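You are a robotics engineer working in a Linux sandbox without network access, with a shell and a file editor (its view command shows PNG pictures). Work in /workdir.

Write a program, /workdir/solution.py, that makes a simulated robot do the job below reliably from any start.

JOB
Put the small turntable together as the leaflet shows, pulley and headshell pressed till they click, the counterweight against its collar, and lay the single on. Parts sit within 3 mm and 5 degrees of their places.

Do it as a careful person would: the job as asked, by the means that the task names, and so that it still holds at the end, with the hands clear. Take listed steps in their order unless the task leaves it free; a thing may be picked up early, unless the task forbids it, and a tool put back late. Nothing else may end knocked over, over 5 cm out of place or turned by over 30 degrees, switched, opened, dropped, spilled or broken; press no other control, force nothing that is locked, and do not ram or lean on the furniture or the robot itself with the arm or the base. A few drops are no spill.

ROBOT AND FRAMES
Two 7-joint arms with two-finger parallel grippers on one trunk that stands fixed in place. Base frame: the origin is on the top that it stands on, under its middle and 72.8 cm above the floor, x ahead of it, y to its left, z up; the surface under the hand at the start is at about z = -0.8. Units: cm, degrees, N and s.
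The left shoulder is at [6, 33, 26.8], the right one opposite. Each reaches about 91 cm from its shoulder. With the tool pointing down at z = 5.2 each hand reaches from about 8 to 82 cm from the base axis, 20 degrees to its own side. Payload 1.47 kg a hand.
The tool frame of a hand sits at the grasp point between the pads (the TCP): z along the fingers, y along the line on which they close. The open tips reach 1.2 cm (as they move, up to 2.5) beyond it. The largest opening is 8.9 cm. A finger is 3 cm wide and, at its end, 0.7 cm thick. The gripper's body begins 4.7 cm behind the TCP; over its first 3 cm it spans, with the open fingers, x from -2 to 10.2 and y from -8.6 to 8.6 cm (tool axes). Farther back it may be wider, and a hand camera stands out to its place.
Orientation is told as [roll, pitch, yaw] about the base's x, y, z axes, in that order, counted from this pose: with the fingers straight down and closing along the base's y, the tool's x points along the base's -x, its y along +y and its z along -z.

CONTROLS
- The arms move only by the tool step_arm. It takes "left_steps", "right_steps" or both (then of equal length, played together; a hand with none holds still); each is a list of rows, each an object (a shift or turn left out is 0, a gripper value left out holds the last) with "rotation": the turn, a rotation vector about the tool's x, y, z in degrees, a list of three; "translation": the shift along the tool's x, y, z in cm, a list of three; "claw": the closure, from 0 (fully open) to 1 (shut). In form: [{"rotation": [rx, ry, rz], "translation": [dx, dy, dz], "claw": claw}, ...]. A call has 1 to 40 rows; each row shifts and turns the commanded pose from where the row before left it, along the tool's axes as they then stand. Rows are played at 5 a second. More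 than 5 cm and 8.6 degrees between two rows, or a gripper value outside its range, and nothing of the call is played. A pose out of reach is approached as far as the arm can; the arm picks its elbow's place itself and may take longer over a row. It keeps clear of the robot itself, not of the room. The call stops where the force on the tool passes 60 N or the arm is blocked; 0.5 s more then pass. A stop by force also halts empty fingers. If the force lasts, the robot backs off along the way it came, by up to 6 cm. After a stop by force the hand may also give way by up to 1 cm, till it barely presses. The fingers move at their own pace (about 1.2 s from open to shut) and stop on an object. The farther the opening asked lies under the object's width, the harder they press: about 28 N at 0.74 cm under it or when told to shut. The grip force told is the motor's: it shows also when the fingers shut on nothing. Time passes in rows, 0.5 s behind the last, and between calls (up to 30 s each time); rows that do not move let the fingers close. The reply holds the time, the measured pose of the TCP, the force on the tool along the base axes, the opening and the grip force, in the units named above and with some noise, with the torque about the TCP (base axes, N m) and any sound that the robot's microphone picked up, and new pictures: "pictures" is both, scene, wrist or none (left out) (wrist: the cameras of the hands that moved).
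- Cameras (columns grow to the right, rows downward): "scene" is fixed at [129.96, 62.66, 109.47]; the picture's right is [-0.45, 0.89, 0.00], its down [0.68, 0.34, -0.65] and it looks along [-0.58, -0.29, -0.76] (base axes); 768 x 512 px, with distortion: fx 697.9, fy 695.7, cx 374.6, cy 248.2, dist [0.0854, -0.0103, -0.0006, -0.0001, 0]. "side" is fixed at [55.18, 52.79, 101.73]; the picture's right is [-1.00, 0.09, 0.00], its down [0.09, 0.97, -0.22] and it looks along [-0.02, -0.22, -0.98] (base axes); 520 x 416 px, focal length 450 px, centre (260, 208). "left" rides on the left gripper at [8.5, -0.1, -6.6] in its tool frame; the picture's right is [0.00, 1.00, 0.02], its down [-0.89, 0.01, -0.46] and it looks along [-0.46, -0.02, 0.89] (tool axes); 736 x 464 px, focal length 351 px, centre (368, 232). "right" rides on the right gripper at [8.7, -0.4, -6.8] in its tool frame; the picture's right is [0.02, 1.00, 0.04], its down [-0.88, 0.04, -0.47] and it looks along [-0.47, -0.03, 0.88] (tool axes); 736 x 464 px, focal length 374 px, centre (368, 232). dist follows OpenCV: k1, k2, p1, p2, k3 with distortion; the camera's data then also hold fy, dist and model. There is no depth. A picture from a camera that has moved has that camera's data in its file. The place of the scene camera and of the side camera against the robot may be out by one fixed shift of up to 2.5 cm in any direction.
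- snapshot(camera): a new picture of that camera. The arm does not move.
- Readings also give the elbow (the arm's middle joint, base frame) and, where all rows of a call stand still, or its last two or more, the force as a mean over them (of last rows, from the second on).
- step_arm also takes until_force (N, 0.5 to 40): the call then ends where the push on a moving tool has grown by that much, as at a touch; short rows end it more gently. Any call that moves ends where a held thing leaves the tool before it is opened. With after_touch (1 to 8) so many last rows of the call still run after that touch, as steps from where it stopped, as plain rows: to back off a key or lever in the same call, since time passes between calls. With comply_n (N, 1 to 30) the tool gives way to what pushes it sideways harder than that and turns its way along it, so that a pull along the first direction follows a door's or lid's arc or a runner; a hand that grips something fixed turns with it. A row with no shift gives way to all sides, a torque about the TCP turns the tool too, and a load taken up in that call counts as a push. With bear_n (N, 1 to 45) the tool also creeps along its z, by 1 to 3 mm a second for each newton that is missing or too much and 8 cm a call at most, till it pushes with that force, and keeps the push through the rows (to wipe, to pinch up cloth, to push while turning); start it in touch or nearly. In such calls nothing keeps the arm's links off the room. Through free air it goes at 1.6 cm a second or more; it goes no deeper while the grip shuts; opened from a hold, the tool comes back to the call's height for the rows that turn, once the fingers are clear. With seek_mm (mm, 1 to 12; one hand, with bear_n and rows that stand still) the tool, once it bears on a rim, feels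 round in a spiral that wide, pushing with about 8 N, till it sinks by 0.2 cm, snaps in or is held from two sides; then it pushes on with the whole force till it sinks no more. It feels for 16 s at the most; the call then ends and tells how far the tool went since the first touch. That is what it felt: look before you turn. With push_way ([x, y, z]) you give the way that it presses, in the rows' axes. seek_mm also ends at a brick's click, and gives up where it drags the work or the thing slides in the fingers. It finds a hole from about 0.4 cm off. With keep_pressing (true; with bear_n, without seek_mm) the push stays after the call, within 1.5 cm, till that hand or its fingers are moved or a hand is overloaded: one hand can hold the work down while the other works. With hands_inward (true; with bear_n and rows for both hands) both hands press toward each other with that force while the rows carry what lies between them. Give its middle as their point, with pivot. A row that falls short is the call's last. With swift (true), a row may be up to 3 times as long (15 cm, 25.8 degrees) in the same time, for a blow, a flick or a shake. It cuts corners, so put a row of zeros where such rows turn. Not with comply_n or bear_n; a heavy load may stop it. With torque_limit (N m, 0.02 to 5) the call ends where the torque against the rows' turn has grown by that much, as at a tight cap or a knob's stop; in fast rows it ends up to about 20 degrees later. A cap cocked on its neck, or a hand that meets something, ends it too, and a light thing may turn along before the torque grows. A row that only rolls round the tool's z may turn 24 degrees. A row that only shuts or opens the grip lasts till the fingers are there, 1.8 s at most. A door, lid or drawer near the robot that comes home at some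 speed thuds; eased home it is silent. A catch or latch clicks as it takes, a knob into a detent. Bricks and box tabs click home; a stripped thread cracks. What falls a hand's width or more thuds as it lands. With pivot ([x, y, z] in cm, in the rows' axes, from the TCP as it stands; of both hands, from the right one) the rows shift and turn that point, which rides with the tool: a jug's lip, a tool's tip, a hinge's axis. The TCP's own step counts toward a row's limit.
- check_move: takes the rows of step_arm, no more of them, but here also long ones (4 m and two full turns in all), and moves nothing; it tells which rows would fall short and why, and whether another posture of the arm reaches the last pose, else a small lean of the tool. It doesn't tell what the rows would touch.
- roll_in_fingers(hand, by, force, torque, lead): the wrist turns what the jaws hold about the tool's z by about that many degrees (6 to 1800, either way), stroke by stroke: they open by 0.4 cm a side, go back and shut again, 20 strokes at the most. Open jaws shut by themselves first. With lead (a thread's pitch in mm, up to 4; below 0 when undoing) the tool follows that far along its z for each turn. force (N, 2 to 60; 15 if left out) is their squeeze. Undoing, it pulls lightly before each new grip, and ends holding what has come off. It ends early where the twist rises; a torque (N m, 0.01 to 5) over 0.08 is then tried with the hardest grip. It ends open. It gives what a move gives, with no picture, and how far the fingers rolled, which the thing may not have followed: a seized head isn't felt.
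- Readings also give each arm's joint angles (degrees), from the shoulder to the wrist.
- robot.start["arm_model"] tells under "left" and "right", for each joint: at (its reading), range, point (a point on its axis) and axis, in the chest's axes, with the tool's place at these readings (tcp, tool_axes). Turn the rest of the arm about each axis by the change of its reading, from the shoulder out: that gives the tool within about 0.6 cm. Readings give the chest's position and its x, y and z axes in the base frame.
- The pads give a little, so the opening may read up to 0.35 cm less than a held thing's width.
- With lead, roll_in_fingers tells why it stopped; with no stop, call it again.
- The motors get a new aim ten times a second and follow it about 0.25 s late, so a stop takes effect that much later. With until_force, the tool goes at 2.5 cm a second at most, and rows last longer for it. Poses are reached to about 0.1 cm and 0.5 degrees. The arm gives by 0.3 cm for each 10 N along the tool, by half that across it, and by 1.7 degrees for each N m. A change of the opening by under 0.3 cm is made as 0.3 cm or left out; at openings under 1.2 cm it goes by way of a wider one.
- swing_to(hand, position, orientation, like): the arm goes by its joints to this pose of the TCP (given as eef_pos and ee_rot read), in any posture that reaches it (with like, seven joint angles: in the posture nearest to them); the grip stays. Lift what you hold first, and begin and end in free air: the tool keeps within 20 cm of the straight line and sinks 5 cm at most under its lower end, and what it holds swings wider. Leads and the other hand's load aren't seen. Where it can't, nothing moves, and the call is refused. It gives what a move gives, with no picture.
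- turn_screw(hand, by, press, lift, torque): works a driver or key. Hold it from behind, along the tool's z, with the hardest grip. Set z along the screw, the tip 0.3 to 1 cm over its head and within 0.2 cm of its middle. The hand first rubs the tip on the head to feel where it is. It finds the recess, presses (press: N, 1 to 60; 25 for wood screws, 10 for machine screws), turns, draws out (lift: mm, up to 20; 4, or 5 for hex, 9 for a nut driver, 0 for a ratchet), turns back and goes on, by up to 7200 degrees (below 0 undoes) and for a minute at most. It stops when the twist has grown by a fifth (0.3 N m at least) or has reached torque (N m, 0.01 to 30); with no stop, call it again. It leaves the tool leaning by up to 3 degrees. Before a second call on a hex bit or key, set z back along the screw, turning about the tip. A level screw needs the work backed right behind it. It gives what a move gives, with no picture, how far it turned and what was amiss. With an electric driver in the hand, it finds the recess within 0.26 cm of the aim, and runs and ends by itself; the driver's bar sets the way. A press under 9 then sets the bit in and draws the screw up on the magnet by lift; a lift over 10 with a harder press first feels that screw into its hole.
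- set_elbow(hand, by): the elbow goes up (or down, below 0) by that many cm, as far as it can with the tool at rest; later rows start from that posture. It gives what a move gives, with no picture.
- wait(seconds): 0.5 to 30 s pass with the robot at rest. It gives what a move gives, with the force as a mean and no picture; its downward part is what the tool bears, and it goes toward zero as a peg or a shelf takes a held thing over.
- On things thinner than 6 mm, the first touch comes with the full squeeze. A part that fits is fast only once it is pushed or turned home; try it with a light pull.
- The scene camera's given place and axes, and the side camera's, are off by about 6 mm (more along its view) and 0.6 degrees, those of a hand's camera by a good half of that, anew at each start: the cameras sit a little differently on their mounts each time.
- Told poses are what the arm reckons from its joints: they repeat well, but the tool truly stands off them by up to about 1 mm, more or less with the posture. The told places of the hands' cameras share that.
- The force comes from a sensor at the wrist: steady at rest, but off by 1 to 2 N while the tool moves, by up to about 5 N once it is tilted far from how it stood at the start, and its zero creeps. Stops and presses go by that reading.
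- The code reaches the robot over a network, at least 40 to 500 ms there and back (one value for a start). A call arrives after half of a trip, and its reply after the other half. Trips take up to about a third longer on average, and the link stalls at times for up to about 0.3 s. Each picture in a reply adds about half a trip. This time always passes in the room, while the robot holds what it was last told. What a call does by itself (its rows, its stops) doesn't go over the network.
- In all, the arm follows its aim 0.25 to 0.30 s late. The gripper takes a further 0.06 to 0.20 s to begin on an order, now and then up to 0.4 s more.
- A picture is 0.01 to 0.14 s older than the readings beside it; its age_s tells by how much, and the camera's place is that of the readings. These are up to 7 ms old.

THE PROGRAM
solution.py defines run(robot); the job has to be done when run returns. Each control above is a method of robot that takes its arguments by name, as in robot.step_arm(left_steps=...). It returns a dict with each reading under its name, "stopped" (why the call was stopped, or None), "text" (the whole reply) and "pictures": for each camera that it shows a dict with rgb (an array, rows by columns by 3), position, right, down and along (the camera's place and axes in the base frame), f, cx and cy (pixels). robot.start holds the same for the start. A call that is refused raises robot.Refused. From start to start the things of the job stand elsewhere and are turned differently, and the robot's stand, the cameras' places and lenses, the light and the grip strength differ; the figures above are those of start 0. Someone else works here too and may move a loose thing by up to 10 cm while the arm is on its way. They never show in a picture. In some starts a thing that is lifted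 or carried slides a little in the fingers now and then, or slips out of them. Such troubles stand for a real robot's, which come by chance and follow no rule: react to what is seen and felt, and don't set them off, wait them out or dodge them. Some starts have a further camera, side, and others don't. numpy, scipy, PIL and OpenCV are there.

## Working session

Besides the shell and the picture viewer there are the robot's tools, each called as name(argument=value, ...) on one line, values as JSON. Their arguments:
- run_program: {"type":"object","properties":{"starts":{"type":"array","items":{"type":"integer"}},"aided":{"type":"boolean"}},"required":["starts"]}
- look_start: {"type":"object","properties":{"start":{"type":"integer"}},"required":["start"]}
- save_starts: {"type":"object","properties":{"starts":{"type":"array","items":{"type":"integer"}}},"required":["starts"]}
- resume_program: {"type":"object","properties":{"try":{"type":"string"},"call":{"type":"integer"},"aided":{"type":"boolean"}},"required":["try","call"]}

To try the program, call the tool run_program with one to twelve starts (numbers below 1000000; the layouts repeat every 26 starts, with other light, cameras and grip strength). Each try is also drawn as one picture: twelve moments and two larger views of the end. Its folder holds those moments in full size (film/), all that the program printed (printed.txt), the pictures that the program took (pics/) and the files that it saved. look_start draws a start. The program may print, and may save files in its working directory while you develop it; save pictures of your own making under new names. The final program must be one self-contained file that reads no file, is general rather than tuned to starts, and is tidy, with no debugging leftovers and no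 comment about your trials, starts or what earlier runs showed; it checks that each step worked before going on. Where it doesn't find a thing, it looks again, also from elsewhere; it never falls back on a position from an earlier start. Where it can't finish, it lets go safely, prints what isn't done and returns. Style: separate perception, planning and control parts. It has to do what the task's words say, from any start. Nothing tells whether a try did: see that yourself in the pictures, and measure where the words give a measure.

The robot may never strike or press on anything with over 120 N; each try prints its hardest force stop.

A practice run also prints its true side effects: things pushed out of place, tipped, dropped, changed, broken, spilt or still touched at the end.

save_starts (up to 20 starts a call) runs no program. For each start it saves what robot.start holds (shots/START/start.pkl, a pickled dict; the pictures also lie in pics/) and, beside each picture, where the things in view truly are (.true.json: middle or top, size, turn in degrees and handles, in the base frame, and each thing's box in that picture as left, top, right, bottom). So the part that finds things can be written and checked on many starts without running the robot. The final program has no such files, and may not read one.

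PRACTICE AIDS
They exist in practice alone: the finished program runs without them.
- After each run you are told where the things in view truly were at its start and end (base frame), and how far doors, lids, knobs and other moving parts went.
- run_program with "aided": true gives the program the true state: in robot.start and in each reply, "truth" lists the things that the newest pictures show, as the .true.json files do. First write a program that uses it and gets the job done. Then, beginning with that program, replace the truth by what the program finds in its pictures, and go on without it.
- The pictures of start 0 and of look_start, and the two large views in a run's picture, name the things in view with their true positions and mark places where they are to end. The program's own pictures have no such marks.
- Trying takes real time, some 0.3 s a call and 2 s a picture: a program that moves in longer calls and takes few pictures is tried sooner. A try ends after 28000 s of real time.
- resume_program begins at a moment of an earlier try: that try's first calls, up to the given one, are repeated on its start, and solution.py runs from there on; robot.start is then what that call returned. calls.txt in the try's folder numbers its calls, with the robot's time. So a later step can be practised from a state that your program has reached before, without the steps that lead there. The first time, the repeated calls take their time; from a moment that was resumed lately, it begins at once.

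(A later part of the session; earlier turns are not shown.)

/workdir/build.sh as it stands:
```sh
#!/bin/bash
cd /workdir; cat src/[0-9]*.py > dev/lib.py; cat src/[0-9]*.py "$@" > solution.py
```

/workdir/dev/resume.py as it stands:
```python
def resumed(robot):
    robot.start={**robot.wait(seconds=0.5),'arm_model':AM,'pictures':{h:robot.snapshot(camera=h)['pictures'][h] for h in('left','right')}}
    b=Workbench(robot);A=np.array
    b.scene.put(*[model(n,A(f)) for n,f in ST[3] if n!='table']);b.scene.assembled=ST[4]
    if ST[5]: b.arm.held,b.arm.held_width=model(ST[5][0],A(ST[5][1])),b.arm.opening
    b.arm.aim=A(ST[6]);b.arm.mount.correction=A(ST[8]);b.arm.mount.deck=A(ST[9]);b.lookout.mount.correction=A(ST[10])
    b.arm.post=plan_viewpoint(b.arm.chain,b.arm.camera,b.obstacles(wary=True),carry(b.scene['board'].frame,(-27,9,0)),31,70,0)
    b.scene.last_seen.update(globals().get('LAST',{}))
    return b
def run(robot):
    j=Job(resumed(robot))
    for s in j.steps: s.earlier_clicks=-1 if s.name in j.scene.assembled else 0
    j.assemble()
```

```bash
cd /workdir && cat src/45_grasps.py src/47_handling.py
```

```text
@dataclass(eq=False)
class Grasp:
    """The tool's pose in a part's frame, the part's width there and how awkward it is."""

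    tool: np.ndarray
    width: float
    cost: float = 0.0
    play: float = 1.2

    def dearer(self, cost, **changes):
        return replace(self, cost=self.cost + cost, **changes)

    @property
    def opening(self):
        return self.width + self.play

    def path(self, part):
        """The tool's poses from a few cm off to the grip."""
        return [part.frame @ self.tool @ shift(-back * Z) for back in (3, 1.2, 0)]

    def lifted(self, tool):
        """Where the tool goes from the grip to raise the part clear."""
        return shift(4 * Z) @ tool


@dataclass(eq=False)
class Scoop(Grasp):
    """A grasp of a disc's rim: the lower finger slips under it at a slant and tips the disc up."""

    slant: float = 35.0
    tipping: np.ndarray = None

    def path(self, part):
        entry = turn(Y, self.slant, -part.extent * X) @ shift((self.play / 2 - 0.2) * Z)
        entry, tipped = (part.frame @ frame @ self.tool for frame in (entry, self.tipping))
        return [entry @ shift(-4 * Z), entry, between(entry, tipped, 0.5), tipped]

    def lifted(self, tool):
        """The disc is brought level as it rises."""
        up, pads = (tool @ inverse(self.tool))[:3, 2], carry(tool, tip_reach(self.width) * Z)
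        return shift((2 + angle_between(up, Z) / 4) * Z) @ aligning(up, Z, pads) @ tool


def pinch(point, camera_side, lean, width, floor, aside=None):
    """A grasp round a point from above whose lowest finger corner comes down to floor."""
    tilt = np.radians(lean)
    aside = np.clip(lean / 30, -0.8, 0.8) if aside is None else aside
    depth = (point[2] - floor - 1.5 * abs(np.sin(tilt)) + aside * np.sin(tilt)) / np.cos(tilt)
    depth = min(depth, 2.0)
    tool = tool_pose(point, camera_side, lean) @ shift((-aside, 0, depth - tip_reach(width)))
    return Grasp(tool, width, (lean / 30) ** 2 + 4 * max(0.45 - depth, 0))


def with_narrow(grasps):
    """The grasps, and the same with the fingers barely open, for tight places."""
    return [*grasps, *(grasp.dearer(2.5, play=0.6) for grasp in grasps)]


def round_grasps(width, middle, floor, leans=(0, -12, -22, -32, -45, -58, 15)):
    """Grasps across a round part at a height, also with the part near either edge of the pads."""
    return with_narrow([*(pinch(middle * Z, 0, lean, width, floor) for lean in leans),
                        *(pinch(middle * Z, 0, 0, width, floor, aside).dearer(3)
                          for aside in (-0.8, 0.8))])


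def hub_grasps():
    """Grasps across its disc or, failing that, its spindle."""
    leans = (0, -12, -22, -32, -45, 15, 30, 45)
    return [*round_grasps(5.2, HUB_HEIGHT / 2, -0.7, leans),
            *(pinch(3.0 * Z, 0, lean, 0.7, HUB_HEIGHT + 0.25).dearer(5) for lean in leans)]


def tone_arm_grasps():
    """Grasps across its pivot, preferably with the camera over the tube."""
    return [pinch(1.9 * Z, side, lean, 2.2, 0.4).dearer(cost)
            for side, cost in ((0, 0), (180, 3)) for lean in (0, -10, -20, -30, 15)]


def counterweight_grasps():
    """Grasps across its round side with the face that leads, -z, at the fingers' edge."""
    grasps = [(pinch(ORIGIN, 0, lean, 2.4, floor, 0.45 + lean / 20), cost)
              for floor, cost in ((-0.53, 2), (-0.95, 0)) for lean in (0, -15, -30, 15)]
    return with_narrow([grasp.dearer(cost, tool=turn(Y, 90) @ grasp.tool)
                        for grasp, cost in grasps])


def headshell_grasps():
    """Grasps across its plate, clear of its finger lift; best with the camera over the socket."""
    grasps = []
    for (side, cost), lean in product(((180, 0), (0, 2)), (0, -15, -30, -42, 15)):
        grasp = pinch(1.2 * X + 0.2 * Z, side, lean, 1.6, -1.0, 0)
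        lift = min(carry(inverse(grasp.tool), FINGER_LIFT)[:, 0], key=abs)
        clear = shift((lift - 1.85 * np.sign(lift)) * X)
        grasps.append(grasp.dearer(cost, tool=grasp.tool @ clear))
    return with_narrow(grasps)


def rim_grasps(radius, thickness, bite):
    """The fingers over and under the rim of a disc that lies on a stand or leans on something."""

    def play(slant):
        """What keeps the upper fingertip clear of the disc."""
        return (0.4 + thickness + bite * np.sin(slant)) / np.cos(slant) - thickness + 0.2

    grip = np.array([bite - radius - tip_reach(thickness), 0, thickness / 2])
    ways = ((0, 34, 15, STAND_RADIUS), (5, 42, 20, STAND_RADIUS), (9, 52, 24, STAND_RADIUS),
            (4, 22, 7, radius), (4, 8, 0, 0))
    return [Scoop(pose(np.column_stack([up * Y, up * Z, X]), grip), thickness, cost,
                  play(np.radians(slant)), slant, turn(Y, tipping, hinge * X))
            for up in (1, -1) for cost, slant, tipping, hinge in ways]


@dataclass(eq=False)
class Fitting:
    """How one part goes on: onto what, where there, which way (own axes) and how far.

    Tilt is how it stands in its seat when it is let go, and slack how far the fingers then open.
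    A part that clicks home has a button: where shut fingertips stand to press it.
    One that goes on sideways does so at a known height over the board.
    """

    name: str
    carrier: str
    seat: np.ndarray
    way: np.ndarray
    travel: float
    grasps: list
    spin_step: int = 15
    reversible: bool = False
    button: tuple = ()
    snug: bool = False
    tilt: np.ndarray = field(default_factory=pose)
    slack: float = 1.0
    height: float = None

    @property
    def is_disc(self):
        return isinstance(self.grasps[0], Scoop)

    @property
    def goes_down(self):
        return self.seat[2, :3] @ self.way < -0.5

    @property
    def needs_steadying(self):
        """Whether pressing it home would push the plinth along."""
        return bool(self.button) and not self.goes_down

    @property
    def spins(self):
        return [turn(Z, angle) for angle in range(0, 360, self.spin_step)]

    def seated(self, scene):
        return model(self.name, scene[self.carrier].frame @ self.seat)

    def direction(self, scene):
        return self.seated(scene).frame[:3, :3] @ self.way

    def shortfall(self, scene, part):
        """How far the part has still to go into its seat, and how far it lies beside the way."""
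        offset, way = self.seated(scene).position - part.position, self.direction(scene)
        return offset @ way, np.linalg.norm(np.cross(offset, way))

    def tool_at(self, scene, spin, held, gap):
        """The tool's pose when the part, held at a pose in the tool, is a gap short of its seat."""
        return self.seated(scene).frame @ spin @ shift(-gap * self.way) @ self.tilt @ inverse(held)


FITTINGS = (
    Fitting("pulley", "plinth", shift(MOTOR), -Z, 1.0, round_grasps(1.4, 0.7, 0.25),
            button=(0, 0, PULLEY_HEIGHT)),
    Fitting("idler", "plinth", shift(IDLER_POST), -Z, 1.1, round_grasps(3.0, 0.5, 0.13)),
    Fitting("hub", "plinth", shift(BEARING), -Z, SHAFT_LENGTH, hub_grasps()),
    Fitting("platter", "hub", shift(HUB_HEIGHT * Z), -Z, SPINDLE_TOP - HUB_HEIGHT,
            rim_grasps(7.5, PLATTER_HEIGHT, 2.35), spin_step=5),
    Fitting("tone arm", "plinth", shift(ARM_POST) @ turn(Z, -90), -Z, 1.9,
            tone_arm_grasps(), spin_step=360),
    Fitting("counterweight", "tone arm", shift(TUBE + (COLLAR_FACE - 0.8) * X) @ turn(Y, -90), -Z,
            COLLAR_FACE - STUB_END, counterweight_grasps(), reversible=True, height=9.17),
    Fitting("headshell", "tone arm", shift(TUBE + TUBE_END * X), -X, PLUG_END - TUBE_END,
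            headshell_grasps(), spin_step=360, button=(HEADSHELL_NOSE + 1.5, 0, -0.5), height=9.27),
    Fitting("adaptor", "hub", shift((HUB_HEIGHT + PLATTER_HEIGHT) * Z), -Z, 1.1,
            round_grasps(3.7, 0.7, 0.2)),
    Fitting("single", "adaptor", pose(), -Z, 1.2, rim_grasps(8.75, 0.18, 2.0), spin_step=5,
            tilt=turn(Y, 4.6, 7.5 * X), slack=0.5, snug=True),
)


def slant_cost(tool):
    return (angle_between(tool[:3, 2], -Z) / 60) ** 2


def plan_placing(chain, obstacles, scene, fitting, held, width):
    """How to spin the part, held at a pose in the tool, in its seat, and what that costs."""

    def effort(spin):
        path = [fitting.tool_at(scene, spin, held, gap) for gap in (fitting.travel + 1, 1, 0)]
        path.append(path[-1] @ shift(-4 * Z))
        crowds_right_arm = max(path[0][1, 2], 0) if fitting.needs_steadying else 0
        return pose_cost(chain, obstacles, path, width + fitting.slack) + 12 * crowds_right_arm

    return cheapest([(slant_cost(fitting.tool_at(scene, spin, held, 0)), spin)
                     for spin in fitting.spins], effort)


def twins(fitting, part):
    """The part in all the frames in which it looks the same."""
    frame = part.frame
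    if part.is_round:
        frame = frame @ turn(Z, heading(frame[2, :3]))
    flips = [turn(X, 180, part.solids[0].frame[:3, 3])] if fitting.reversible else []
    return [part.at(frame @ flip @ spin) for flip in [pose(), *flips] for spin in fitting.spins]


def grasp_cost(chain, obstacles, part, grasp):
    """How awkward it is to take the part so. It is judged a little above where it seems to lie."""
    sunk = -obstacles.gaps(carry(part.frame, skin(part.solids)), 1).min()
    path = [shift(np.clip(sunk + 0.05, 0, 0.25) * Z) @ tool for tool in grasp.path(part)]
    crowding = obstacles.crowding(hand_skin(grasp.width), path[-1:])
    if crowding == np.inf:
        return np.inf
    path.append(grasp.lifted(path[-1]))
    return crowding / 3 + pose_cost(chain, obstacles, path, grasp.opening)


def plan_picking(chain, obstacles, scene, fitting):
    """The twin of the part and the grasp that serve best both to take it and to fit it."""

    @lru_cache(maxsize=None)
    def placing_cost(grasp):
        return plan_placing(chain, obstacles, scene, fitting, inverse(grasp.tool), grasp.width)[1]

    def effort(option):
        cost = grasp_cost(chain, obstacles, *option)
        return cost if cost == np.inf else cost + placing_cost(option[1])

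    return cheapest([(grasp.cost + slant_cost(part.frame @ grasp.tool), (part, grasp))
                     for part in twins(fitting, scene[fitting.name]) for grasp in fitting.grasps],
                    effort)[0]


def free_spots(board, known):
    """The few places on the board that have most room round them."""

    def clutter(spot):
        points = level_grid(spot, 6, 1).reshape(-1, 3)
        raised = floor_under(points, known)[0] > spot[2] + 0.2
        return (raised @ np.exp(-np.linalg.norm(points - spot, axis=1) / 2)
                + np.linalg.norm(spot - board.position) / 50)

    return sorted(carry(board.frame, list(product(range(-24, 25, 4), (4, 8, 11), [0]))),
                  key=clutter)[:4]


def crosswise_pinches(fitting, part):
    """Pinches about a level line across a small part: a change of lean then turns it over."""
    middle, across, width = part.middle, Y, fitting.grasps[0].width
    if part.name == "headshell":
        middle, across, width = carry(part.frame, HEADSHELL_NOSE / 2 * X), X, HEADSHELL_NOSE
    lines = [twin.frame[:3, :3] @ across for twin in twins(fitting, part)]
    sides = {round(heading(line) + side) % 360 for line in lines if abs(line[2]) < 0.2
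             for side in (90, 270)}
    grasps = [pinch(middle, side, lean, width, lowest(part) + 0.12, aside).dearer(abs(aside))
              for side, lean, aside in product(sides, (-55, -35, -15, 0, 12, 22), (-1.1, 0, 0.8))]
    return [grasp for grasp in grasps
            if carry(inverse(grasp.tool), middle)[2] < tip_reach(width) - 0.2]


def tube_pinches(part):
    """Pinches across the tone arm's tube or stub: a roll about the tube then stands it up."""
    along, grasps = part.frame[:3, 0], []
    for place, side, roll, depth in product((-3.3, 3, 5.5, 8), (0, 180), range(-30, 31, 15),
                                            (0.7, 0.4)):
        point = carry(part.frame, TUBE + place * X)
        grasp = pinch(point, heading(along) + side, 0, 0.75, point[2] - depth)
        grasps.append(grasp.dearer(abs(place - 3) / 5, tool=turn(along, roll, point) @ grasp.tool))
    return grasps


def turning_means(fitting, part):
    """Grasps of a part that lies amiss, and tilts of the hand with which it may be laid down."""
    if part.name == "tone arm":
        grasps, leans, rolls = tube_pinches(part), (-20, 0, 20), range(-60, 61, 15)
    else:
        grasps, leans, rolls = crosswise_pinches(fitting, part), (-60, -45, -20, 0, 11, 22), [0]
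    grasps = [replace(grasp, tool=inverse(part.frame) @ grasp.tool) for grasp in grasps]
    return (with_narrow(grasps),
            [turn(X, roll) @ tool_pose(ORIGIN, 0, lean) for lean, roll in product(leans, rolls)])


def plan_turning(chain, obstacles, scene, fitting):
    """A grasp of a part that lies amiss, and a tool pose that lays it down better, in the open."""
    part = scene[fitting.name]
    grasps, tilts = turning_means(fitting, part)
    spots = free_spots(scene["board"], scene.others(part.name))

    def laying(grasp, tilt, spot=ORIGIN, side=0):
        tool = turn(Z, side) @ tilts[tilt]
        turned = part.at(tool @ inverse(grasp.tool))
        bottom = min(lowest(turned), carry(tool, hand_skin(grasp.opening))[:, 2].min())
        move = shift(spot - (*turned.middle[:2], bottom - 0.3))
        return move @ tool, turned.at(move @ turned.frame)

    def shortcoming(grasp, tilt):
        tool, turned = laying(grasp, tilt)
        amiss = abs(angle_between(turned.up, Z) - angle_between(fitting.seat[:3, 2], Z))
        return grasp.cost + slant_cost(tool) / 2 + amiss / 3 + 8 * lowest(turned)

    def awkwardness(grasp, tool, turned):
        crowding = obstacles.crowding(skin(part.solids), [shift(0.5 * Z) @ turned.frame])
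        return crowding + pose_cost(chain, obstacles, [tool, tool @ shift(-4 * Z)], grasp.opening)

    @lru_cache(maxsize=None)
    def place(grasp, tilt):
        return cheapest([(rank, laying(grasp, tilt, spot, side)) for rank, spot in enumerate(spots)
                         for side in range(0, 360, 30)], lambda pair: awkwardness(grasp, *pair))

    def effort(option):
        cost = grasp_cost(chain, obstacles, part, option[0])
        return cost if cost == np.inf else (cost + place(*option)[1]) / 4

    options = [min(((shortcoming(grasp, tilt), (grasp, tilt)) for tilt in range(len(tilts))),
                   key=lambda pair: pair[0]) for grasp in grasps]
    best, _ = cheapest(options, effort)
    return best and (best[0], place(*best)[0][0])


def fingertip_poses(point):
    """Tool poses with shut fingertips at a point, each with the cost of its lean."""
    return [((lean / 25) ** 2,
             shift(point) @ turn(toward(way), lean) @ tool_pose(tip_reach(0) * Z, side))
            for side in range(0, 360, 30)
            for lean, way in [(0, 0), *product((15, 33), range(0, 360, 45))]]


def plan_slewing(chain, obstacles, scene, fitting):
    """A way for shut fingertips to draw a leaning disc's low side round its stand, to the back."""
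    disc, stand = scene[fitting.name], scene["board"].frame @ STANDS[fitting.name]
    downhill = np.cross(np.cross(Z, disc.up), disc.up)
    offset = (disc.middle - stand[:3, 3]) * (1, 1, 0)
    if np.linalg.norm(downhill) < 0.08 or np.linalg.norm(offset) > disc.extent:
        return None
    foot = disc.middle + (disc.extent - 2) * unit(downhill) + Z / 2
    sense = np.sign(wrapped(heading(-stand[:3, 1]) - heading(downhill)))
    inward = -max(np.linalg.norm(offset) - 2, 0) * unit(offset)
    options = [(cost + 150 / angle,
                [turn(Z, sense * angle * share, stand[:3, 3]) @ shift(inward * share) @ tool
                 for share in np.linspace(0, 1, 5)])
               for angle in (35, 70) for cost, tool in fingertip_poses(foot)]
    return cheapest(options, lambda path: max(-5 * path[0][:3, 0] @ unit(downhill), 0) + pose_cost(
        chain, obstacles, [shift(3 * Z) @ path[0], *path, shift(3 * Z) @ path[-1]], 0))[0]


def plan_upright(chain, obstacles, tool, point):
    """A pose, turned as little from the tool's as is easy, with shut fingertips at a point."""
    options = [((swing / 90) ** 2,
                tool_pose(point + tip_reach(0) * Z, heading(tool[:3, 0]) + swing))
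               for swing in range(-180, 180, 20)]
    return cheapest(options, lambda goal: pose_cost(chain, obstacles, [goal], 0))[0]


def plan_pressing(chain, obstacles, tool, scene, fitting):
    """A pose in which shut fingers press a part: downward with their tips, else with their edge."""
    button, way = carry(fitting.seated(scene).frame, fitting.button), fitting.direction(scene)
    if fitting.goes_down:
        return plan_upright(chain, obstacles, tool, button)
    options = [(swing / 45 + (roll / 15) ** 2,
                shift(button) @ turn(way, roll) @ tool_pose(tip_reach(0) * Z, heading(way) + swing))
               for swing, roll in product((0, 180), range(-40, 41, 10))]
    return cheapest(options, lambda goal: pose_cost(
        chain, obstacles, [shift(8 * Z - 2 * way) @ goal, goal, shift(0.7 * way) @ goal], 0))[0]


def plan_steadying(chain, obstacles, plinth, other_arm):
    """A pose in which shut fingers bear on the deck, with the arm well clear of the other one.

    Near the tone arm is best, as a push along it then has little leverage to turn the plinth.
    """

    def effort(tool):
        path = [tool @ shift(-back * Z) for back in (1.5, 4, 7)]
        cost = pose_cost(chain, obstacles, path, 0)
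        if cost == np.inf:
            return cost
        joints = chain.posture(path[0])
        links = np.concatenate([np.linspace(*link, 8) for goal in path
                                for link in chain.links(chain.solve(goal, joints))])
        room = min(obstacles.gaps(links, 20).min() - chain.LINK_RADIUS,
                   *(other_arm.distance(carry(goal, hand_skin(0))).min() for goal in path))
        return cost + 20 / room ** 2 if room > 1 else np.inf

    spots = [(x, side * y, DECK) for x, y in ((-9, 8), (-4, 8.8), (2.5, 8), (5, 7.5))
             for side in (-1, 1)]
    return cheapest([(cost + ((ARM_POST[0] - spot[0]) / 10) ** 4, tool) for spot in spots
                     for cost, tool in fingertip_poses(carry(plinth.frame, spot))], effort)[0]
```

```bash
cd /workdir && cat > dev/old.py <<'E'
_res=resumed
def resumed(robot):
    b=_res(robot);b.arm.aim=b.arm.tool;return b
E
./build.sh dev/dbg.py dev/state.py dev/resume.py dev/only.py dev/old.py dev/hook.py; cat dev/dropper2.py; echo ------; cat dev/dropper3.py; cat sum.sh lg.sh ev.sh
```

```text
# dev only: lets some parts fall once on the way
CHANCE={'pulley':1,'idler':.5,'hub':.5,'platter':.25,'tone arm':.35,'counterweight':.6,'headshell':.6,'adaptor':.4,'single':.35}
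ARMED=[];RNG=[]
_offer,_follow=Step.offer,Arm.follow
def offer(s):
    if not RNG: RNG.append(np.random.default_rng(int(abs(s.scene['plinth'].position[0])*1000)))
    if RNG[0].random()<CHANCE.pop(s.name,0): ARMED[:]=[int(RNG[0].integers(2,10))]
    try: _offer(s)
    finally: ARMED.clear()
def follow(a,poses,**k):
    if not(ARMED and a.held): return _follow(a,poses,**k)
    if ARMED[0]>len(poses): ARMED[0]-=len(poses);return _follow(a,poses,**k)
    n=ARMED.pop();name=a.held.name;_follow(a,poses[:n]);a.lost=a.load();log('!! DROPPING',name,a.lost.middle)
    a.open_to(a.opening+1.5)
    if name in('platter','single'): a.move(a.aim@shift(-3*Z))
    a.open_to(0);raise Setback('dropped on purpose')
Step.offer,Arm.follow=offer,follow
------
# dev only: lets some parts fall once on the way
CHANCE={'platter':.5,'tone arm':.5,'single':1}
ARMED=[];RNG=[]
_offer,_follow=Step.offer,Arm.follow
def offer(s):
    if not RNG: RNG.append(np.random.default_rng(int(abs(s.scene['plinth'].position[0])*1000)))
    if RNG[0].random()<CHANCE.pop(s.name,0): ARMED[:]=[int(RNG[0].integers(4,11))]
    try: _offer(s)
    finally: ARMED.clear()
def follow(a,poses,**k):
    if not(ARMED and a.held): return _follow(a,poses,**k)
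    if ARMED[0]>len(poses): ARMED[0]-=len(poses);return _follow(a,poses,**k)
    n=ARMED.pop();name=a.held.name;_follow(a,poses[:n]);a.lost=a.load();log('!! DROPPING',name,a.lost.middle)
    a.open_to(a.opening+1.5)
    if name in('platter','single'): a.move(a.aim@shift(-3*Z))
    a.open_to(0);raise Setback('dropped on purpose')
Step.offer,Arm.follow=offer,follow
#!/bin/bash
for d in runs/$1*/; do echo "${d:5}: $(grep '^!!' $d/log.txt | grep -v 'on purpose' | sed 's/^!! //; s/ \[.*//' | uniq -c | sed 's/^ *1 //; s/^ *//' | paste -sd';' | cut -c1-${W:-600})"; done
#!/bin/bash
# lg.sh run from to : compact log excerpt
f=$(ls -d runs/$1*/ | head -1)log.txt
sed -n "/${2:-.}/,/${3:-ZZZ}/p" $f | sed -e 's/ q\[[^]]*\]//' -e 's/; the commanded pose.*//' -e 's/ (left hand): the force on the tool changed by as much as was asked/ F/' -e 's/ l step_//' -e "s/'until_force'/uf/" -e "s/hardest press of base[^|]*|//" -e "s/stops so far: [0-9]*//" | grep -v "snap left\|snap right" | cut -c1-${W:-200}
#!/bin/bash
# ev.sh run pattern before [nth]: lines before an event
W=${W:-170} ./lg.sh $1 | grep -v "^best_fit\|^wide_fit\|^-- measure\|^sits" | awk -v p="$2" -v b=$3 -v n=${4:-1} '{a[NR]=$0} $0~p{c++; if(c==n){for(i=NR-b;i<=NR;i++)print a[i]; exit}}'; echo
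```

resume_program(try="048_start15", call=247, aided=true)

```text
start 15: the program ran to its end; ended at 729 s after 135 calls; force stops 0; side effects: none; picture: runs/051_start15/film.png
truly, at the start (base frame, cm): turntable plinth middle [50.9, 19.8, 4.9], turned 176.0 degrees; idler wheel middle [68.1, 32.5, 0.5], turned -84.0 degrees; platter hub middle [73.9, 42.2, 1.7], turned 95.0 degrees; teal platter middle [27.7, 19.6, 2.7], turned 160.0 degrees; tone arm middle [15.6, 24.1, 4.1], turned -178.0 degrees; counterweight middle [40.5, 35.0, 1.2], turned -178.0 degrees; centre adaptor middle [63.7, 36.9, 0.7], turned -26.0 degrees; vinyl single middle [77.6, 21.1, 2.6], turned -164.0 degrees; motor pulley middle [44.3, 33.2, 0.7], turned -89.0 degrees; headshell middle [32.8, 33.2, 1.1], turned 29.0 degrees; leaflet middle [57.3, -8.1, 12.4], turned 173.0 degrees; red work board middle [51.8, 24.2, 2.4], turned -178.0 degrees
truly, at the end (base frame, cm): turntable plinth middle [51.2, 20.4, 4.9], turned 174.0 degrees; platter hub middle [54.7, 20.0, 6.8], turned 171.0 degrees; teal platter middle [54.8, 20.0, 7.8], turned 144.0 degrees; tone arm middle [41.6, 19.1, 8.3], turned 174.0 degrees; counterweight middle [40.9, 12.8, 9.2], turned 175.0 degrees; centre adaptor middle [63.8, 37.0, 0.7], turned -27.0 degrees; vinyl single middle [77.7, 21.2, 2.6], turned -164.0 degrees; motor pulley middle [60.3, 23.2, 6.3], turned -4.0 degrees; headshell middle [41.8, 28.5, 9.1], turned 174.0 degrees; red work board middle [51.9, 24.4, 2.4], turned -179.0 degrees; leaflet middle [57.3, -8.1, 12.4], turned 173.0 degrees
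```

```bash
cd /workdir && grep -v '^  #' runs/051_start15/log.txt | grep -v '^best_fit\|^wide_fit' | cut -c1-170 | head -70; ./build.sh; python3 -m pyflakes solution.py 2>&1 | head; awk 'length>100' solution.py | head
```

```text
==== -- attempt 0 headshell @3 rss 109
find_small_part: headshell headshell [42.27 43.25 -0.03] tilt 169.5 yaw -90.8 ERR [-0.13  0.05  0.07] (tilt 90 yaw 179.0) 
sits: False [18.86  9.62] 
-- take headshell @14
plan_picking: None 
-- turn_over headshell @14
track_part: headshell [42.31 43.25 -0.04] tilt 170.9 yaw -90.7 ERR [-0.09  0.05  0.06] (tilt 90 yaw 179.0) 
track_part: headshell [42.31 43.25 -0.  ] tilt 171.2 yaw -90.7 ERR [-0.09  0.05  0.1 ] (tilt 90 yaw 179.0) 
  ~ headshell [42.4, 43.3, -0.1] -> [42.4, 43.2, 4.0] 179.0 90
  ~ headshell [42.4, 43.2, 4.0] -> [36.1, 39.8, 5.4] -90.0 91
  ~ headshell [36.1, 39.8, 5.4] -> [32.5, 36.2, 5.6] -90.0 90
  ~ headshell [32.5, 36.2, 5.6] -> [30.8, 34.7, 3.8] -89.0 91
  ~ headshell [30.9, 34.6, 3.8] -> [30.9, 34.7, 1.7] -89.0 91
  ~ headshell [30.9, 34.7, 1.7] -> [30.9, 35.4, 1.5] 89.0 90
find_small_part: headshell headshell [30.79 35.38  1.53] tilt 90.0 yaw -1.3 ERR [-0.11 -0.02  0.03] (tilt 90 yaw 89.0) (8s)
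plan_picking: None 
-- turn_over headshell @48
track_part: headshell [30.81 35.39  1.51] tilt 90.0 yaw -2.1 ERR [-0.09 -0.01  0.01] (tilt 90 yaw 89.0) 
track_part: headshell [30.82 35.39  1.5 ] tilt 90.0 yaw -2.1 ERR [-0.08 -0.01  0.  ] (tilt 90 yaw 89.0) 
  ~ headshell [30.8, 35.4, 1.5] -> [30.9, 35.4, 5.5] 91.0 90
  ~ headshell [30.9, 35.4, 5.5] -> [31.5, 33.3, 7.3] -90.0 91
  ~ headshell [31.6, 33.4, 7.1] -> [31.8, 33.8, 3.5] -90.0 90
  ~ headshell [31.8, 33.8, 3.5] -> [31.8, 33.8, 1.4] -90.0 90
  ~ headshell [31.8, 33.8, 1.4] -> [31.8, 33.6, 1.1] -91.0 90
find_small_part: headshell headshell [31.7  33.64  1.14] tilt 0.0 yaw 179.4 ERR [-0.1   0.04  0.04] (tilt 90 yaw -91.0) 
plan_picking: grasp 0 side -1 cost 3.2 
track_part: headshell [31.71 33.63  1.09] tilt 0.0 yaw 179.7 ERR [-0.09  0.03 -0.01] (tilt 90 yaw -91.0) 
track_part: headshell [31.71 33.63  1.1 ] tilt 0.0 yaw 179.6 ERR [-0.09  0.03 -0.  ] (tilt 90 yaw -91.0) 
  ~ headshell [31.8, 33.6, 1.1] -> [31.8, 33.6, 5.1] -91.0 90
-- offer headshell @94
  ~ headshell [31.8, 33.6, 5.1] -> [43.3, 35.7, 17.9] 174.0 90
-- measure headshell @97 held [-1.43  0.    1.3 ]
measure_load: headshell [43.22 35.84 17.9 ] tilt 1.5 yaw 83.7 ERR [ 0.02  0.14 -0.1 ] (tilt 90 yaw 174.0) | held [-1.45 -0.01  1.29] [ 0.02 -0.   -1.  ] 
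  ~ headshell [43.2, 35.7, 18.0] -> [41.9, 30.1, 9.0] 174.0 91
-- measure headshell @99 held [-1.45 -0.01  1.29]
measure_load: headshell [41.87 30.22  8.9 ] tilt 0.3 yaw 83.9 ERR [-0.03  0.12 -0.1 ] (tilt 91 yaw 174.0) | held [-1.4   0.03  1.29] [ 0.02 -0.   -1.  ] 
  ~ headshell [41.9, 30.1, 9.0] -> [41.9, 29.5, 9.2] 174.0 91
-- push_home headshell @100
reckoned_rise: -0.07 
to_go: 1.08 
  ~ headshell [41.9, 29.5, 9.1] -> [41.8, 28.6, 9.1] 174.0 91
to_go: 0.10 
to_go: 0.13 
-- let_go headshell @132
sits: True [-0.02  0.12] 
python3.13: No module named pyflakes
```

run_program(starts=[16,17,18,19,20,21,22,23,24,25])

```text
start 16: the program ran to its end; ended at 656 s after 389 calls; force stops 0; side effects: none; picture: runs/052_start16/film.png
truly, at the start (base frame, cm): turntable plinth middle [51.4, 13.7, 5.3], turned -179.0 degrees; idler wheel middle [71.7, 29.1, 0.9], turned -98.0 degrees; platter hub middle [85.7, 25.4, 3.0], turned -131.0 degrees; teal platter middle [28.5, 13.9, 3.1], turned 113.0 degrees; tone arm middle [16.9, 19.5, 4.5], turned 176.0 degrees; counterweight middle [42.8, 28.0, 1.6], turned 176.0 degrees; centre adaptor middle [63.0, 27.9, 1.1], turned 19.0 degrees; vinyl single middle [78.4, 10.6, 3.0], turned -18.0 degrees; motor pulley middle [45.6, 32.8, 0.2], turned 176.0 degrees; headshell middle [33.0, 29.5, 1.5], turned -118.0 degrees; leaflet middle [46.3, -14.3, 12.8], turned -175.0 degrees; red work board middle [52.9, 16.1, 2.8], turned 176.0 degrees; empty can middle [-18.1, 69.5, 23.3], turned 107.0 degrees
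truly, at the end (base frame, cm): turntable plinth middle [51.4, 13.7, 5.3], turned -179.0 degrees; idler wheel middle [58.3, 16.3, 6.8], turned -30.0 degrees; platter hub middle [54.9, 13.8, 7.2], turned -77.0 degrees; teal platter middle [54.9, 13.8, 8.2], turned 115.0 degrees; tone arm middle [41.9, 11.4, 8.7], turned -179.0 degrees; counterweight middle [42.0, 5.0, 9.6], turned 1.0 degrees; centre adaptor middle [54.9, 13.8, 9.4], turned -65.0 degrees; vinyl single middle [54.9, 13.8, 8.8], turned -20.0 degrees; motor pulley middle [60.1, 17.6, 6.7], turned 75.0 degrees; headshell middle [41.1, 20.7, 9.5], turned -179.0 degrees; red work board middle [53.0, 16.1, 2.8], turned 176.0 degrees; leaflet middle [46.3, -14.3, 12.8], turned -175.0 degrees
truly, parts that move: black player clock key slides from 0 (shut) to 3 (open) mm: -0 at the start, -0 to -0 on the way, -0 at the end; clock reset key slides from 0 (shut) to 3 (open) mm: -0 at the start, -0 to -0 on the way, -0 at the end; white player clock key slides from 0 (shut) to 3 (open) mm: -0 at the start, -0 to -0 on the way, -0 at the end
counterweight: it slipped out of the fingers
counterweight: it is not where it was
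The turntable is put together.

start 17: the program ran to its end; ended at 589 s after 326 calls; force stops 0; side effects: none; picture: runs/052_start17/film.png
truly, at the start (base frame, cm): turntable plinth middle [55.4, 18.5, 4.8], turned -171.0 degrees; idler wheel middle [53.5, 34.1, 0.4], turned 136.0 degrees; platter hub middle [80.5, 34.5, 2.5], turned 8.0 degrees; teal platter middle [30.3, 15.3, 2.6], turned 86.0 degrees; tone arm middle [18.0, 19.4, 4.0], turned -176.0 degrees; counterweight middle [42.6, 31.1, 1.1], turned -176.0 degrees; centre adaptor middle [68.5, 33.2, 0.6], turned -84.0 degrees; vinyl single middle [80.2, 18.4, 2.5], turned 10.0 degrees; motor pulley middle [47.1, 30.0, 0.6], turned -177.0 degrees; headshell middle [33.3, 31.1, 1.0], turned -47.0 degrees; leaflet middle [47.8, -10.9, 12.3], turned -178.0 degrees; red work board middle [54.2, 20.6, 2.3], turned -176.0 degrees
truly, at the end (base frame, cm): turntable plinth middle [55.4, 18.5, 4.8], turned -171.0 degrees; idler wheel middle [61.9, 21.9, 6.3], turned 166.0 degrees; platter hub middle [58.9, 19.0, 6.7], turned 25.0 degrees; teal platter middle [58.9, 19.0, 7.7], turned 82.0 degrees; tone arm middle [46.4, 14.8, 8.2], turned -171.0 degrees; counterweight middle [47.4, 8.5, 9.1], turned -171.0 degrees; centre adaptor middle [58.9, 19.1, 8.9], turned -142.0 degrees; vinyl single middle [58.9, 19.1, 8.3], turned -33.0 degrees; motor pulley middle [63.5, 23.5, 6.2], turned 131.0 degrees; headshell middle [44.3, 23.9, 9.0], turned -171.0 degrees; red work board middle [54.2, 20.6, 2.3], turned -176.0 degrees; leaflet middle [47.8, -10.9, 12.3], turned -178.0 degrees
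The turntable is put together.

start 18: the program ran to its end; ended at 524 s after 301 calls; force stops 0; side effects: none; picture: runs/052_start18/film.png
truly, at the start (base frame, cm): turntable plinth middle [50.8, 10.3, 5.8], turned 175.0 degrees; idler wheel middle [53.4, 27.1, 1.4], turned 161.0 degrees; platter hub middle [79.0, 26.6, 3.5], turned 124.0 degrees; teal platter middle [28.2, 13.4, 3.6], turned 56.0 degrees; tone arm middle [16.7, 19.3, 5.0], turned 175.0 degrees; counterweight middle [42.9, 27.0, 2.1], turned 175.0 degrees; centre adaptor middle [62.7, 27.0, 1.6], turned 6.0 degrees; vinyl single middle [78.0, 8.6, 3.5], turned -16.0 degrees; motor pulley middle [58.4, 32.0, 0.7], turned 136.0 degrees; headshell middle [31.8, 28.7, 2.0], turned 46.0 degrees; leaflet middle [58.0, -17.9, 13.3], turned 169.0 degrees; red work board middle [52.7, 14.9, 3.3], turned 175.0 degrees
truly, at the end (base frame, cm): turntable plinth middle [50.8, 10.3, 5.8], turned 175.0 degrees; idler wheel middle [57.9, 12.1, 7.3], turned -173.0 degrees; platter hub middle [54.3, 9.9, 7.7], turned 162.0 degrees; teal platter middle [54.3, 9.9, 8.7], turned 47.0 degrees; tone arm middle [41.1, 8.9, 9.2], turned 175.0 degrees; counterweight middle [40.6, 2.5, 10.1], turned 175.0 degrees; centre adaptor middle [54.3, 9.9, 9.9], turned -12.0 degrees; vinyl single middle [54.3, 9.9, 9.3], turned -79.0 degrees; motor pulley middle [59.9, 13.2, 7.2], turned 88.0 degrees; headshell middle [41.2, 18.2, 10.0], turned 175.0 degrees; red work board middle [52.7, 14.8, 3.3], turned 175.0 degrees; leaflet middle [58.0, -17.9, 13.3], turned 169.0 degrees
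The turntable is put together.

start 19: the program ran to its end; ended at 722 s after 355 calls; force stops 0; side effects: none; picture: runs/052_start19/film.png
truly, at the start (base frame, cm): turntable plinth middle [53.6, 17.3, 4.9], turned 178.0 degrees; idler wheel middle [65.2, 35.2, 0.5], turned 34.0 degrees; platter hub middle [75.2, 34.8, 2.7], turned -177.0 degrees; teal platter middle [31.4, 17.3, 2.7], turned 143.0 degrees; tone arm middle [19.2, 21.4, 4.1], turned -177.0 degrees; counterweight middle [43.8, 33.0, 1.2], turned -177.0 degrees; centre adaptor middle [83.6, 33.4, 0.7], turned 25.0 degrees; vinyl single middle [81.3, 20.1, 2.6], turned 178.0 degrees; motor pulley middle [52.5, 36.0, 0.7], turned 148.0 degrees; headshell middle [32.8, 31.4, 1.1], turned 135.0 degrees; leaflet middle [50.7, -10.2, 12.4], turned 177.0 degrees; red work board middle [55.4, 22.5, 2.4], turned -177.0 degrees
truly, at the end (base frame, cm): turntable plinth middle [53.2, 17.1, 4.9], turned 178.0 degrees; idler wheel middle [60.2, 19.3, 6.4], turned 66.0 degrees; platter hub middle [56.7, 17.0, 6.8], turned -122.0 degrees; teal platter middle [56.7, 17.0, 7.8], turned 121.0 degrees; tone arm middle [43.7, 15.3, 8.3], turned 177.0 degrees; counterweight middle [43.4, 8.8, 9.2], turned 177.0 degrees; centre adaptor middle [56.8, 17.0, 9.0], turned 62.0 degrees; vinyl single middle [56.8, 17.0, 8.4], turned 112.0 degrees; headshell middle [43.4, 24.6, 9.1], turned 177.0 degrees; red work board middle [55.0, 22.3, 2.4], turned -177.0 degrees; leaflet middle [50.7, -10.2, 12.4], turned 177.0 degrees
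The turntable is put together.

start 20: the program ran to its end; ended at 620 s after 354 calls; force stops 0; side effects: none; picture: runs/052_start20/film.png
truly, at the start (base frame, cm): turntable plinth middle [52.9, 21.3, 4.9], turned -175.0 degrees; idler wheel middle [58.5, 36.0, 0.5], turned 84.0 degrees; platter hub middle [45.8, 40.4, 1.7], turned 98.0 degrees; teal platter middle [29.7, 18.6, 2.7], turned -54.0 degrees; tone arm middle [17.4, 22.5, 4.0], turned -176.0 degrees; counterweight middle [41.9, 34.4, 1.1], turned -176.0 degrees; centre adaptor middle [75.1, 33.7, 0.7], turned 54.0 degrees; vinyl single middle [79.6, 22.0, 2.5], turned 13.0 degrees; motor pulley middle [47.8, 33.4, 0.7], turned -27.0 degrees; headshell middle [33.0, 35.0, 1.0], turned 35.0 degrees; leaflet middle [63.1, -4.2, 12.3], turned -176.0 degrees; red work board middle [53.6, 24.0, 2.3], turned -176.0 degrees
truly, at the end (base frame, cm): turntable plinth middle [52.9, 21.3, 4.9], turned -175.0 degrees; idler wheel middle [59.6, 24.3, 6.4], turned 51.0 degrees; platter hub middle [56.4, 21.6, 6.8], turned 3.0 degrees; teal platter middle [56.5, 21.6, 7.8], turned -54.0 degrees; tone arm middle [43.7, 18.3, 8.2], turned -176.0 degrees; counterweight middle [44.2, 12.0, 9.1], turned -176.0 degrees; centre adaptor middle [56.4, 21.6, 9.0], turned 94.0 degrees; vinyl single middle [56.4, 21.7, 8.3], turned 16.0 degrees; motor pulley middle [61.4, 25.8, 6.3], turned 93.0 degrees; headshell middle [42.3, 27.6, 9.0], turned -176.0 degrees; red work board middle [53.6, 24.0, 2.3], turned -176.0 degrees; leaflet middle [63.1, -4.2, 12.3], turned -176.0 degrees
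headshell: it slipped out of the fingers
The turntable is put together.

start 21: the program ran to its end; ended at 564 s after 314 calls; force stops 0; side effects: none; picture: runs/052_start21/film.png
truly, at the start (base frame, cm): turntable plinth middle [51.6, 17.5, 5.2], turned 172.0 degrees; idler wheel middle [47.4, 37.9, 0.5], turned -128.0 degrees; platter hub middle [78.4, 33.9, 2.9], turned 75.0 degrees; teal platter middle [28.2, 17.4, 3.0], turned -73.0 degrees; tone arm middle [15.9, 21.3, 4.3], turned -176.0 degrees; counterweight middle [40.4, 33.3, 1.4], turned -176.0 degrees; centre adaptor middle [55.1, 34.4, 1.0], turned 15.0 degrees; vinyl single middle [78.1, 20.9, 2.8], turned -14.0 degrees; motor pulley middle [46.0, 32.3, 1.0], turned 79.0 degrees; headshell middle [29.0, 31.7, 1.3], turned -150.0 degrees; leaflet middle [55.8, -8.5, 12.6], turned -176.0 degrees; red work board middle [52.1, 22.9, 2.6], turned -176.0 degrees
truly, at the end (base frame, cm): turntable plinth middle [51.6, 17.5, 5.2], turned 172.0 degrees; idler wheel middle [58.8, 19.0, 6.7], turned 147.0 degrees; platter hub middle [55.1, 17.0, 7.1], turned 71.0 degrees; teal platter middle [55.1, 17.0, 8.1], turned -50.0 degrees; tone arm middle [41.9, 16.5, 8.5], turned 172.0 degrees; counterweight middle [41.1, 10.2, 9.4], turned 172.0 degrees; centre adaptor middle [55.1, 17.1, 9.3], turned -6.0 degrees; vinyl single middle [55.1, 17.1, 8.6], turned -71.0 degrees; motor pulley middle [60.8, 20.0, 6.6], turned 41.0 degrees; headshell middle [42.5, 25.8, 9.3], turned 172.0 degrees; red work board middle [52.1, 22.8, 2.6], turned -176.0 degrees; leaflet middle [55.8, -8.5, 12.6], turned -176.0 degrees
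The turntable is put together.

start 22: the program ran to its end; ended at 534 s after 321 calls; force stops 0; side effects: none; picture: runs/052_start22/film.png
truly, at the start (base frame, cm): turntable plinth middle [54.8, 14.5, 4.9], turned 175.0 degrees; idler wheel middle [45.7, 36.8, -0.4], turned 74.0 degrees; platter hub middle [79.3, 31.5, 2.6], turned 46.0 degrees; teal platter middle [31.9, 16.1, 2.7], turned -83.0 degrees; tone arm middle [20.2, 21.6, 4.1], turned 177.0 degrees; counterweight middle [46.0, 30.3, 1.2], turned 177.0 degrees; centre adaptor middle [72.4, 26.2, 0.7], turned 71.0 degrees; vinyl single middle [81.8, 13.1, 2.6], turned -3.0 degrees; motor pulley middle [58.2, 28.3, 0.7], turned -75.0 degrees; headshell middle [38.9, 29.3, 1.1], turned 160.0 degrees; leaflet middle [54.5, -12.5, 12.4], turned 176.0 degrees; red work board middle [56.3, 18.4, 2.3], turned 177.0 degrees
truly, at the end (base frame, cm): turntable plinth middle [54.8, 14.5, 4.9], turned 175.0 degrees; idler wheel middle [61.9, 16.3, 6.4], turned 22.0 degrees; platter hub middle [58.3, 14.2, 6.8], turned 39.0 degrees; teal platter middle [58.3, 14.2, 7.8], turned -84.0 degrees; tone arm middle [45.1, 13.1, 8.3], turned 175.0 degrees; counterweight middle [44.6, 6.7, 9.2], turned 175.0 degrees; centre adaptor middle [58.3, 14.2, 9.0], turned 48.0 degrees; vinyl single middle [58.2, 14.2, 8.4], turned -12.0 degrees; motor pulley middle [63.8, 17.4, 6.3], turned -41.0 degrees; headshell middle [45.2, 22.5, 9.1], turned 175.0 degrees; red work board middle [56.3, 18.4, 2.3], turned 177.0 degrees; leaflet middle [54.5, -12.5, 12.4], turned 176.0 degrees
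The turntable is put together.

start 23: the program ran to its end; ended at 524 s after 312 calls; force stops 0; side effects: none; picture: runs/052_start23/film.png
truly, at the start (base frame, cm): turntable plinth middle [55.0, 14.6, 5.2], turned 174.0 degrees; idler wheel middle [81.1, 30.6, 0.8], turned -59.0 degrees; platter hub middle [62.3, 32.1, 2.9], turned -155.0 degrees; teal platter middle [29.5, 15.8, 3.0], turned 137.0 degrees; tone arm middle [17.5, 20.8, 4.4], turned 179.0 degrees; counterweight middle [42.9, 30.7, 1.5], turned 179.0 degrees; centre adaptor middle [45.9, 37.6, 0.1], turned 137.0 degrees; vinyl single middle [79.4, 15.1, 2.9], turned 7.0 degrees; motor pulley middle [50.7, 37.2, 0.1], turned 16.0 degrees; headshell middle [33.1, 31.8, 1.4], turned -110.0 degrees; leaflet middle [56.7, -13.5, 12.7], turned 165.0 degrees; red work board middle [53.7, 19.3, 2.7], turned 179.0 degrees
truly, at the end (base frame, cm): turntable plinth middle [55.0, 14.6, 5.2], turned 174.0 degrees; idler wheel middle [62.1, 16.3, 6.7], turned -35.0 degrees; platter hub middle [58.5, 14.2, 7.1], turned -107.0 degrees; teal platter middle [58.5, 14.2, 8.1], turned 119.0 degrees; tone arm middle [45.3, 13.3, 8.6], turned 175.0 degrees; counterweight middle [44.7, 6.9, 9.5], turned 175.0 degrees; centre adaptor middle [58.5, 14.2, 9.3], turned 48.0 degrees; vinyl single middle [58.5, 14.3, 8.7], turned -48.0 degrees; headshell middle [45.5, 22.7, 9.4], turned 175.0 degrees; red work board middle [53.7, 19.3, 2.7], turned 179.0 degrees; leaflet middle [56.7, -13.5, 12.7], turned 165.0 degrees
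The turntable is put together.

start 24: the program ran to its end; ended at 642 s after 340 calls; force stops 0; side effects: none; picture: runs/052_start24/film.png
truly, at the start (base frame, cm): turntable plinth middle [56.3, 11.1, 5.5], turned -176.0 degrees; idler wheel middle [48.8, 34.4, 0.2], turned -107.0 degrees; platter hub middle [77.3, 31.4, 2.3], turned -162.0 degrees; teal platter middle [31.2, 11.8, 3.3], turned -144.0 degrees; tone arm middle [19.1, 16.4, 4.7], turned -179.0 degrees; counterweight middle [44.3, 26.9, 1.8], turned -179.0 degrees; centre adaptor middle [63.1, 30.0, 1.3], turned -3.0 degrees; vinyl single middle [81.2, 12.4, 3.2], turned -167.0 degrees; motor pulley middle [60.7, 25.8, 1.3], turned 14.0 degrees; headshell middle [33.9, 27.5, 1.7], turned 119.0 degrees; leaflet middle [57.7, -14.7, 13.0], turned 178.0 degrees; red work board middle [55.3, 15.9, 2.9], turned -179.0 degrees
truly, at the end (base frame, cm): turntable plinth middle [56.3, 11.1, 5.5], turned -176.0 degrees; idler wheel middle [63.0, 14.0, 7.0], turned -27.0 degrees; platter hub middle [59.8, 11.3, 7.4], turned 156.0 degrees; teal platter middle [59.8, 11.3, 8.4], turned -108.0 degrees; tone arm middle [47.0, 8.2, 8.9], turned -176.0 degrees; counterweight middle [47.5, 1.8, 9.8], turned -176.0 degrees; centre adaptor middle [59.8, 11.4, 9.6], turned -32.0 degrees; vinyl single middle [59.8, 11.4, 9.0], turned 137.0 degrees; motor pulley middle [64.8, 15.5, 6.9], turned 15.0 degrees; headshell middle [45.6, 17.4, 9.7], turned -176.0 degrees; red work board middle [55.4, 15.9, 2.9], turned -179.0 degrees; leaflet middle [57.7, -14.7, 13.0], turned 178.0 degrees
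idler: it is not where it was
The turntable is put together.

start 25: the program ran to its end; ended at 1822 s after 853 calls; force stops 0; side effects: none; picture: runs/052_start25/film.png
truly, at the start (base frame, cm): turntable plinth middle [52.4, 18.1, 5.2], turned -87.0 degrees; idler wheel middle [64.6, 42.3, 0.7], turned -38.0 degrees; platter hub middle [80.2, 36.5, 3.2], turned -83.0 degrees; teal platter middle [28.3, 20.3, 3.3], turned 67.0 degrees; tone arm middle [16.0, 24.3, 4.7], turned -176.0 degrees; counterweight middle [40.6, 36.2, 1.8], turned -176.0 degrees; centre adaptor middle [68.9, 39.3, 1.3], turned 80.0 degrees; vinyl single middle [78.2, 23.7, 3.1], turned -16.0 degrees; motor pulley middle [53.1, 36.3, 1.3], turned 65.0 degrees; headshell middle [31.0, 34.0, 1.6], turned -128.0 degrees; leaflet middle [50.1, -9.5, 12.9], turned -178.0 degrees; red work board middle [52.2, 25.7, 2.9], turned -176.0 degrees
truly, at the end (base frame, cm): turntable plinth middle [52.4, 18.1, 5.2], turned -87.0 degrees; idler wheel middle [49.6, 24.8, 6.9], turned -39.0 degrees; platter hub middle [52.3, 21.5, 7.2], turned 173.0 degrees; teal platter middle [52.3, 21.5, 8.2], turned 103.0 degrees; tone arm middle [63.4, 37.3, 1.9], turned 90.0 degrees; counterweight middle [40.6, 36.2, 1.8], turned -176.0 degrees; centre adaptor middle [68.9, 39.3, 1.3], turned 80.0 degrees; vinyl single middle [78.2, 23.7, 3.1], turned -16.0 degrees; headshell middle [31.1, 34.0, 1.6], turned -128.0 degrees; red work board middle [52.2, 25.7, 2.9], turned -176.0 degrees; leaflet middle [50.1, -9.5, 12.9], turned -178.0 degrees
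tone arm: it will not lie right
tone arm: it will not lie right
tone arm: it will not lie right
tone arm: it will not lie right
tone arm: it will not lie right
tone arm: it will not lie right
tone arm: it will not lie right
tone arm: it will not lie right
tone arm: it will not lie right
Not fitted: tone arm, counterweight, headshell, adaptor, single.
```

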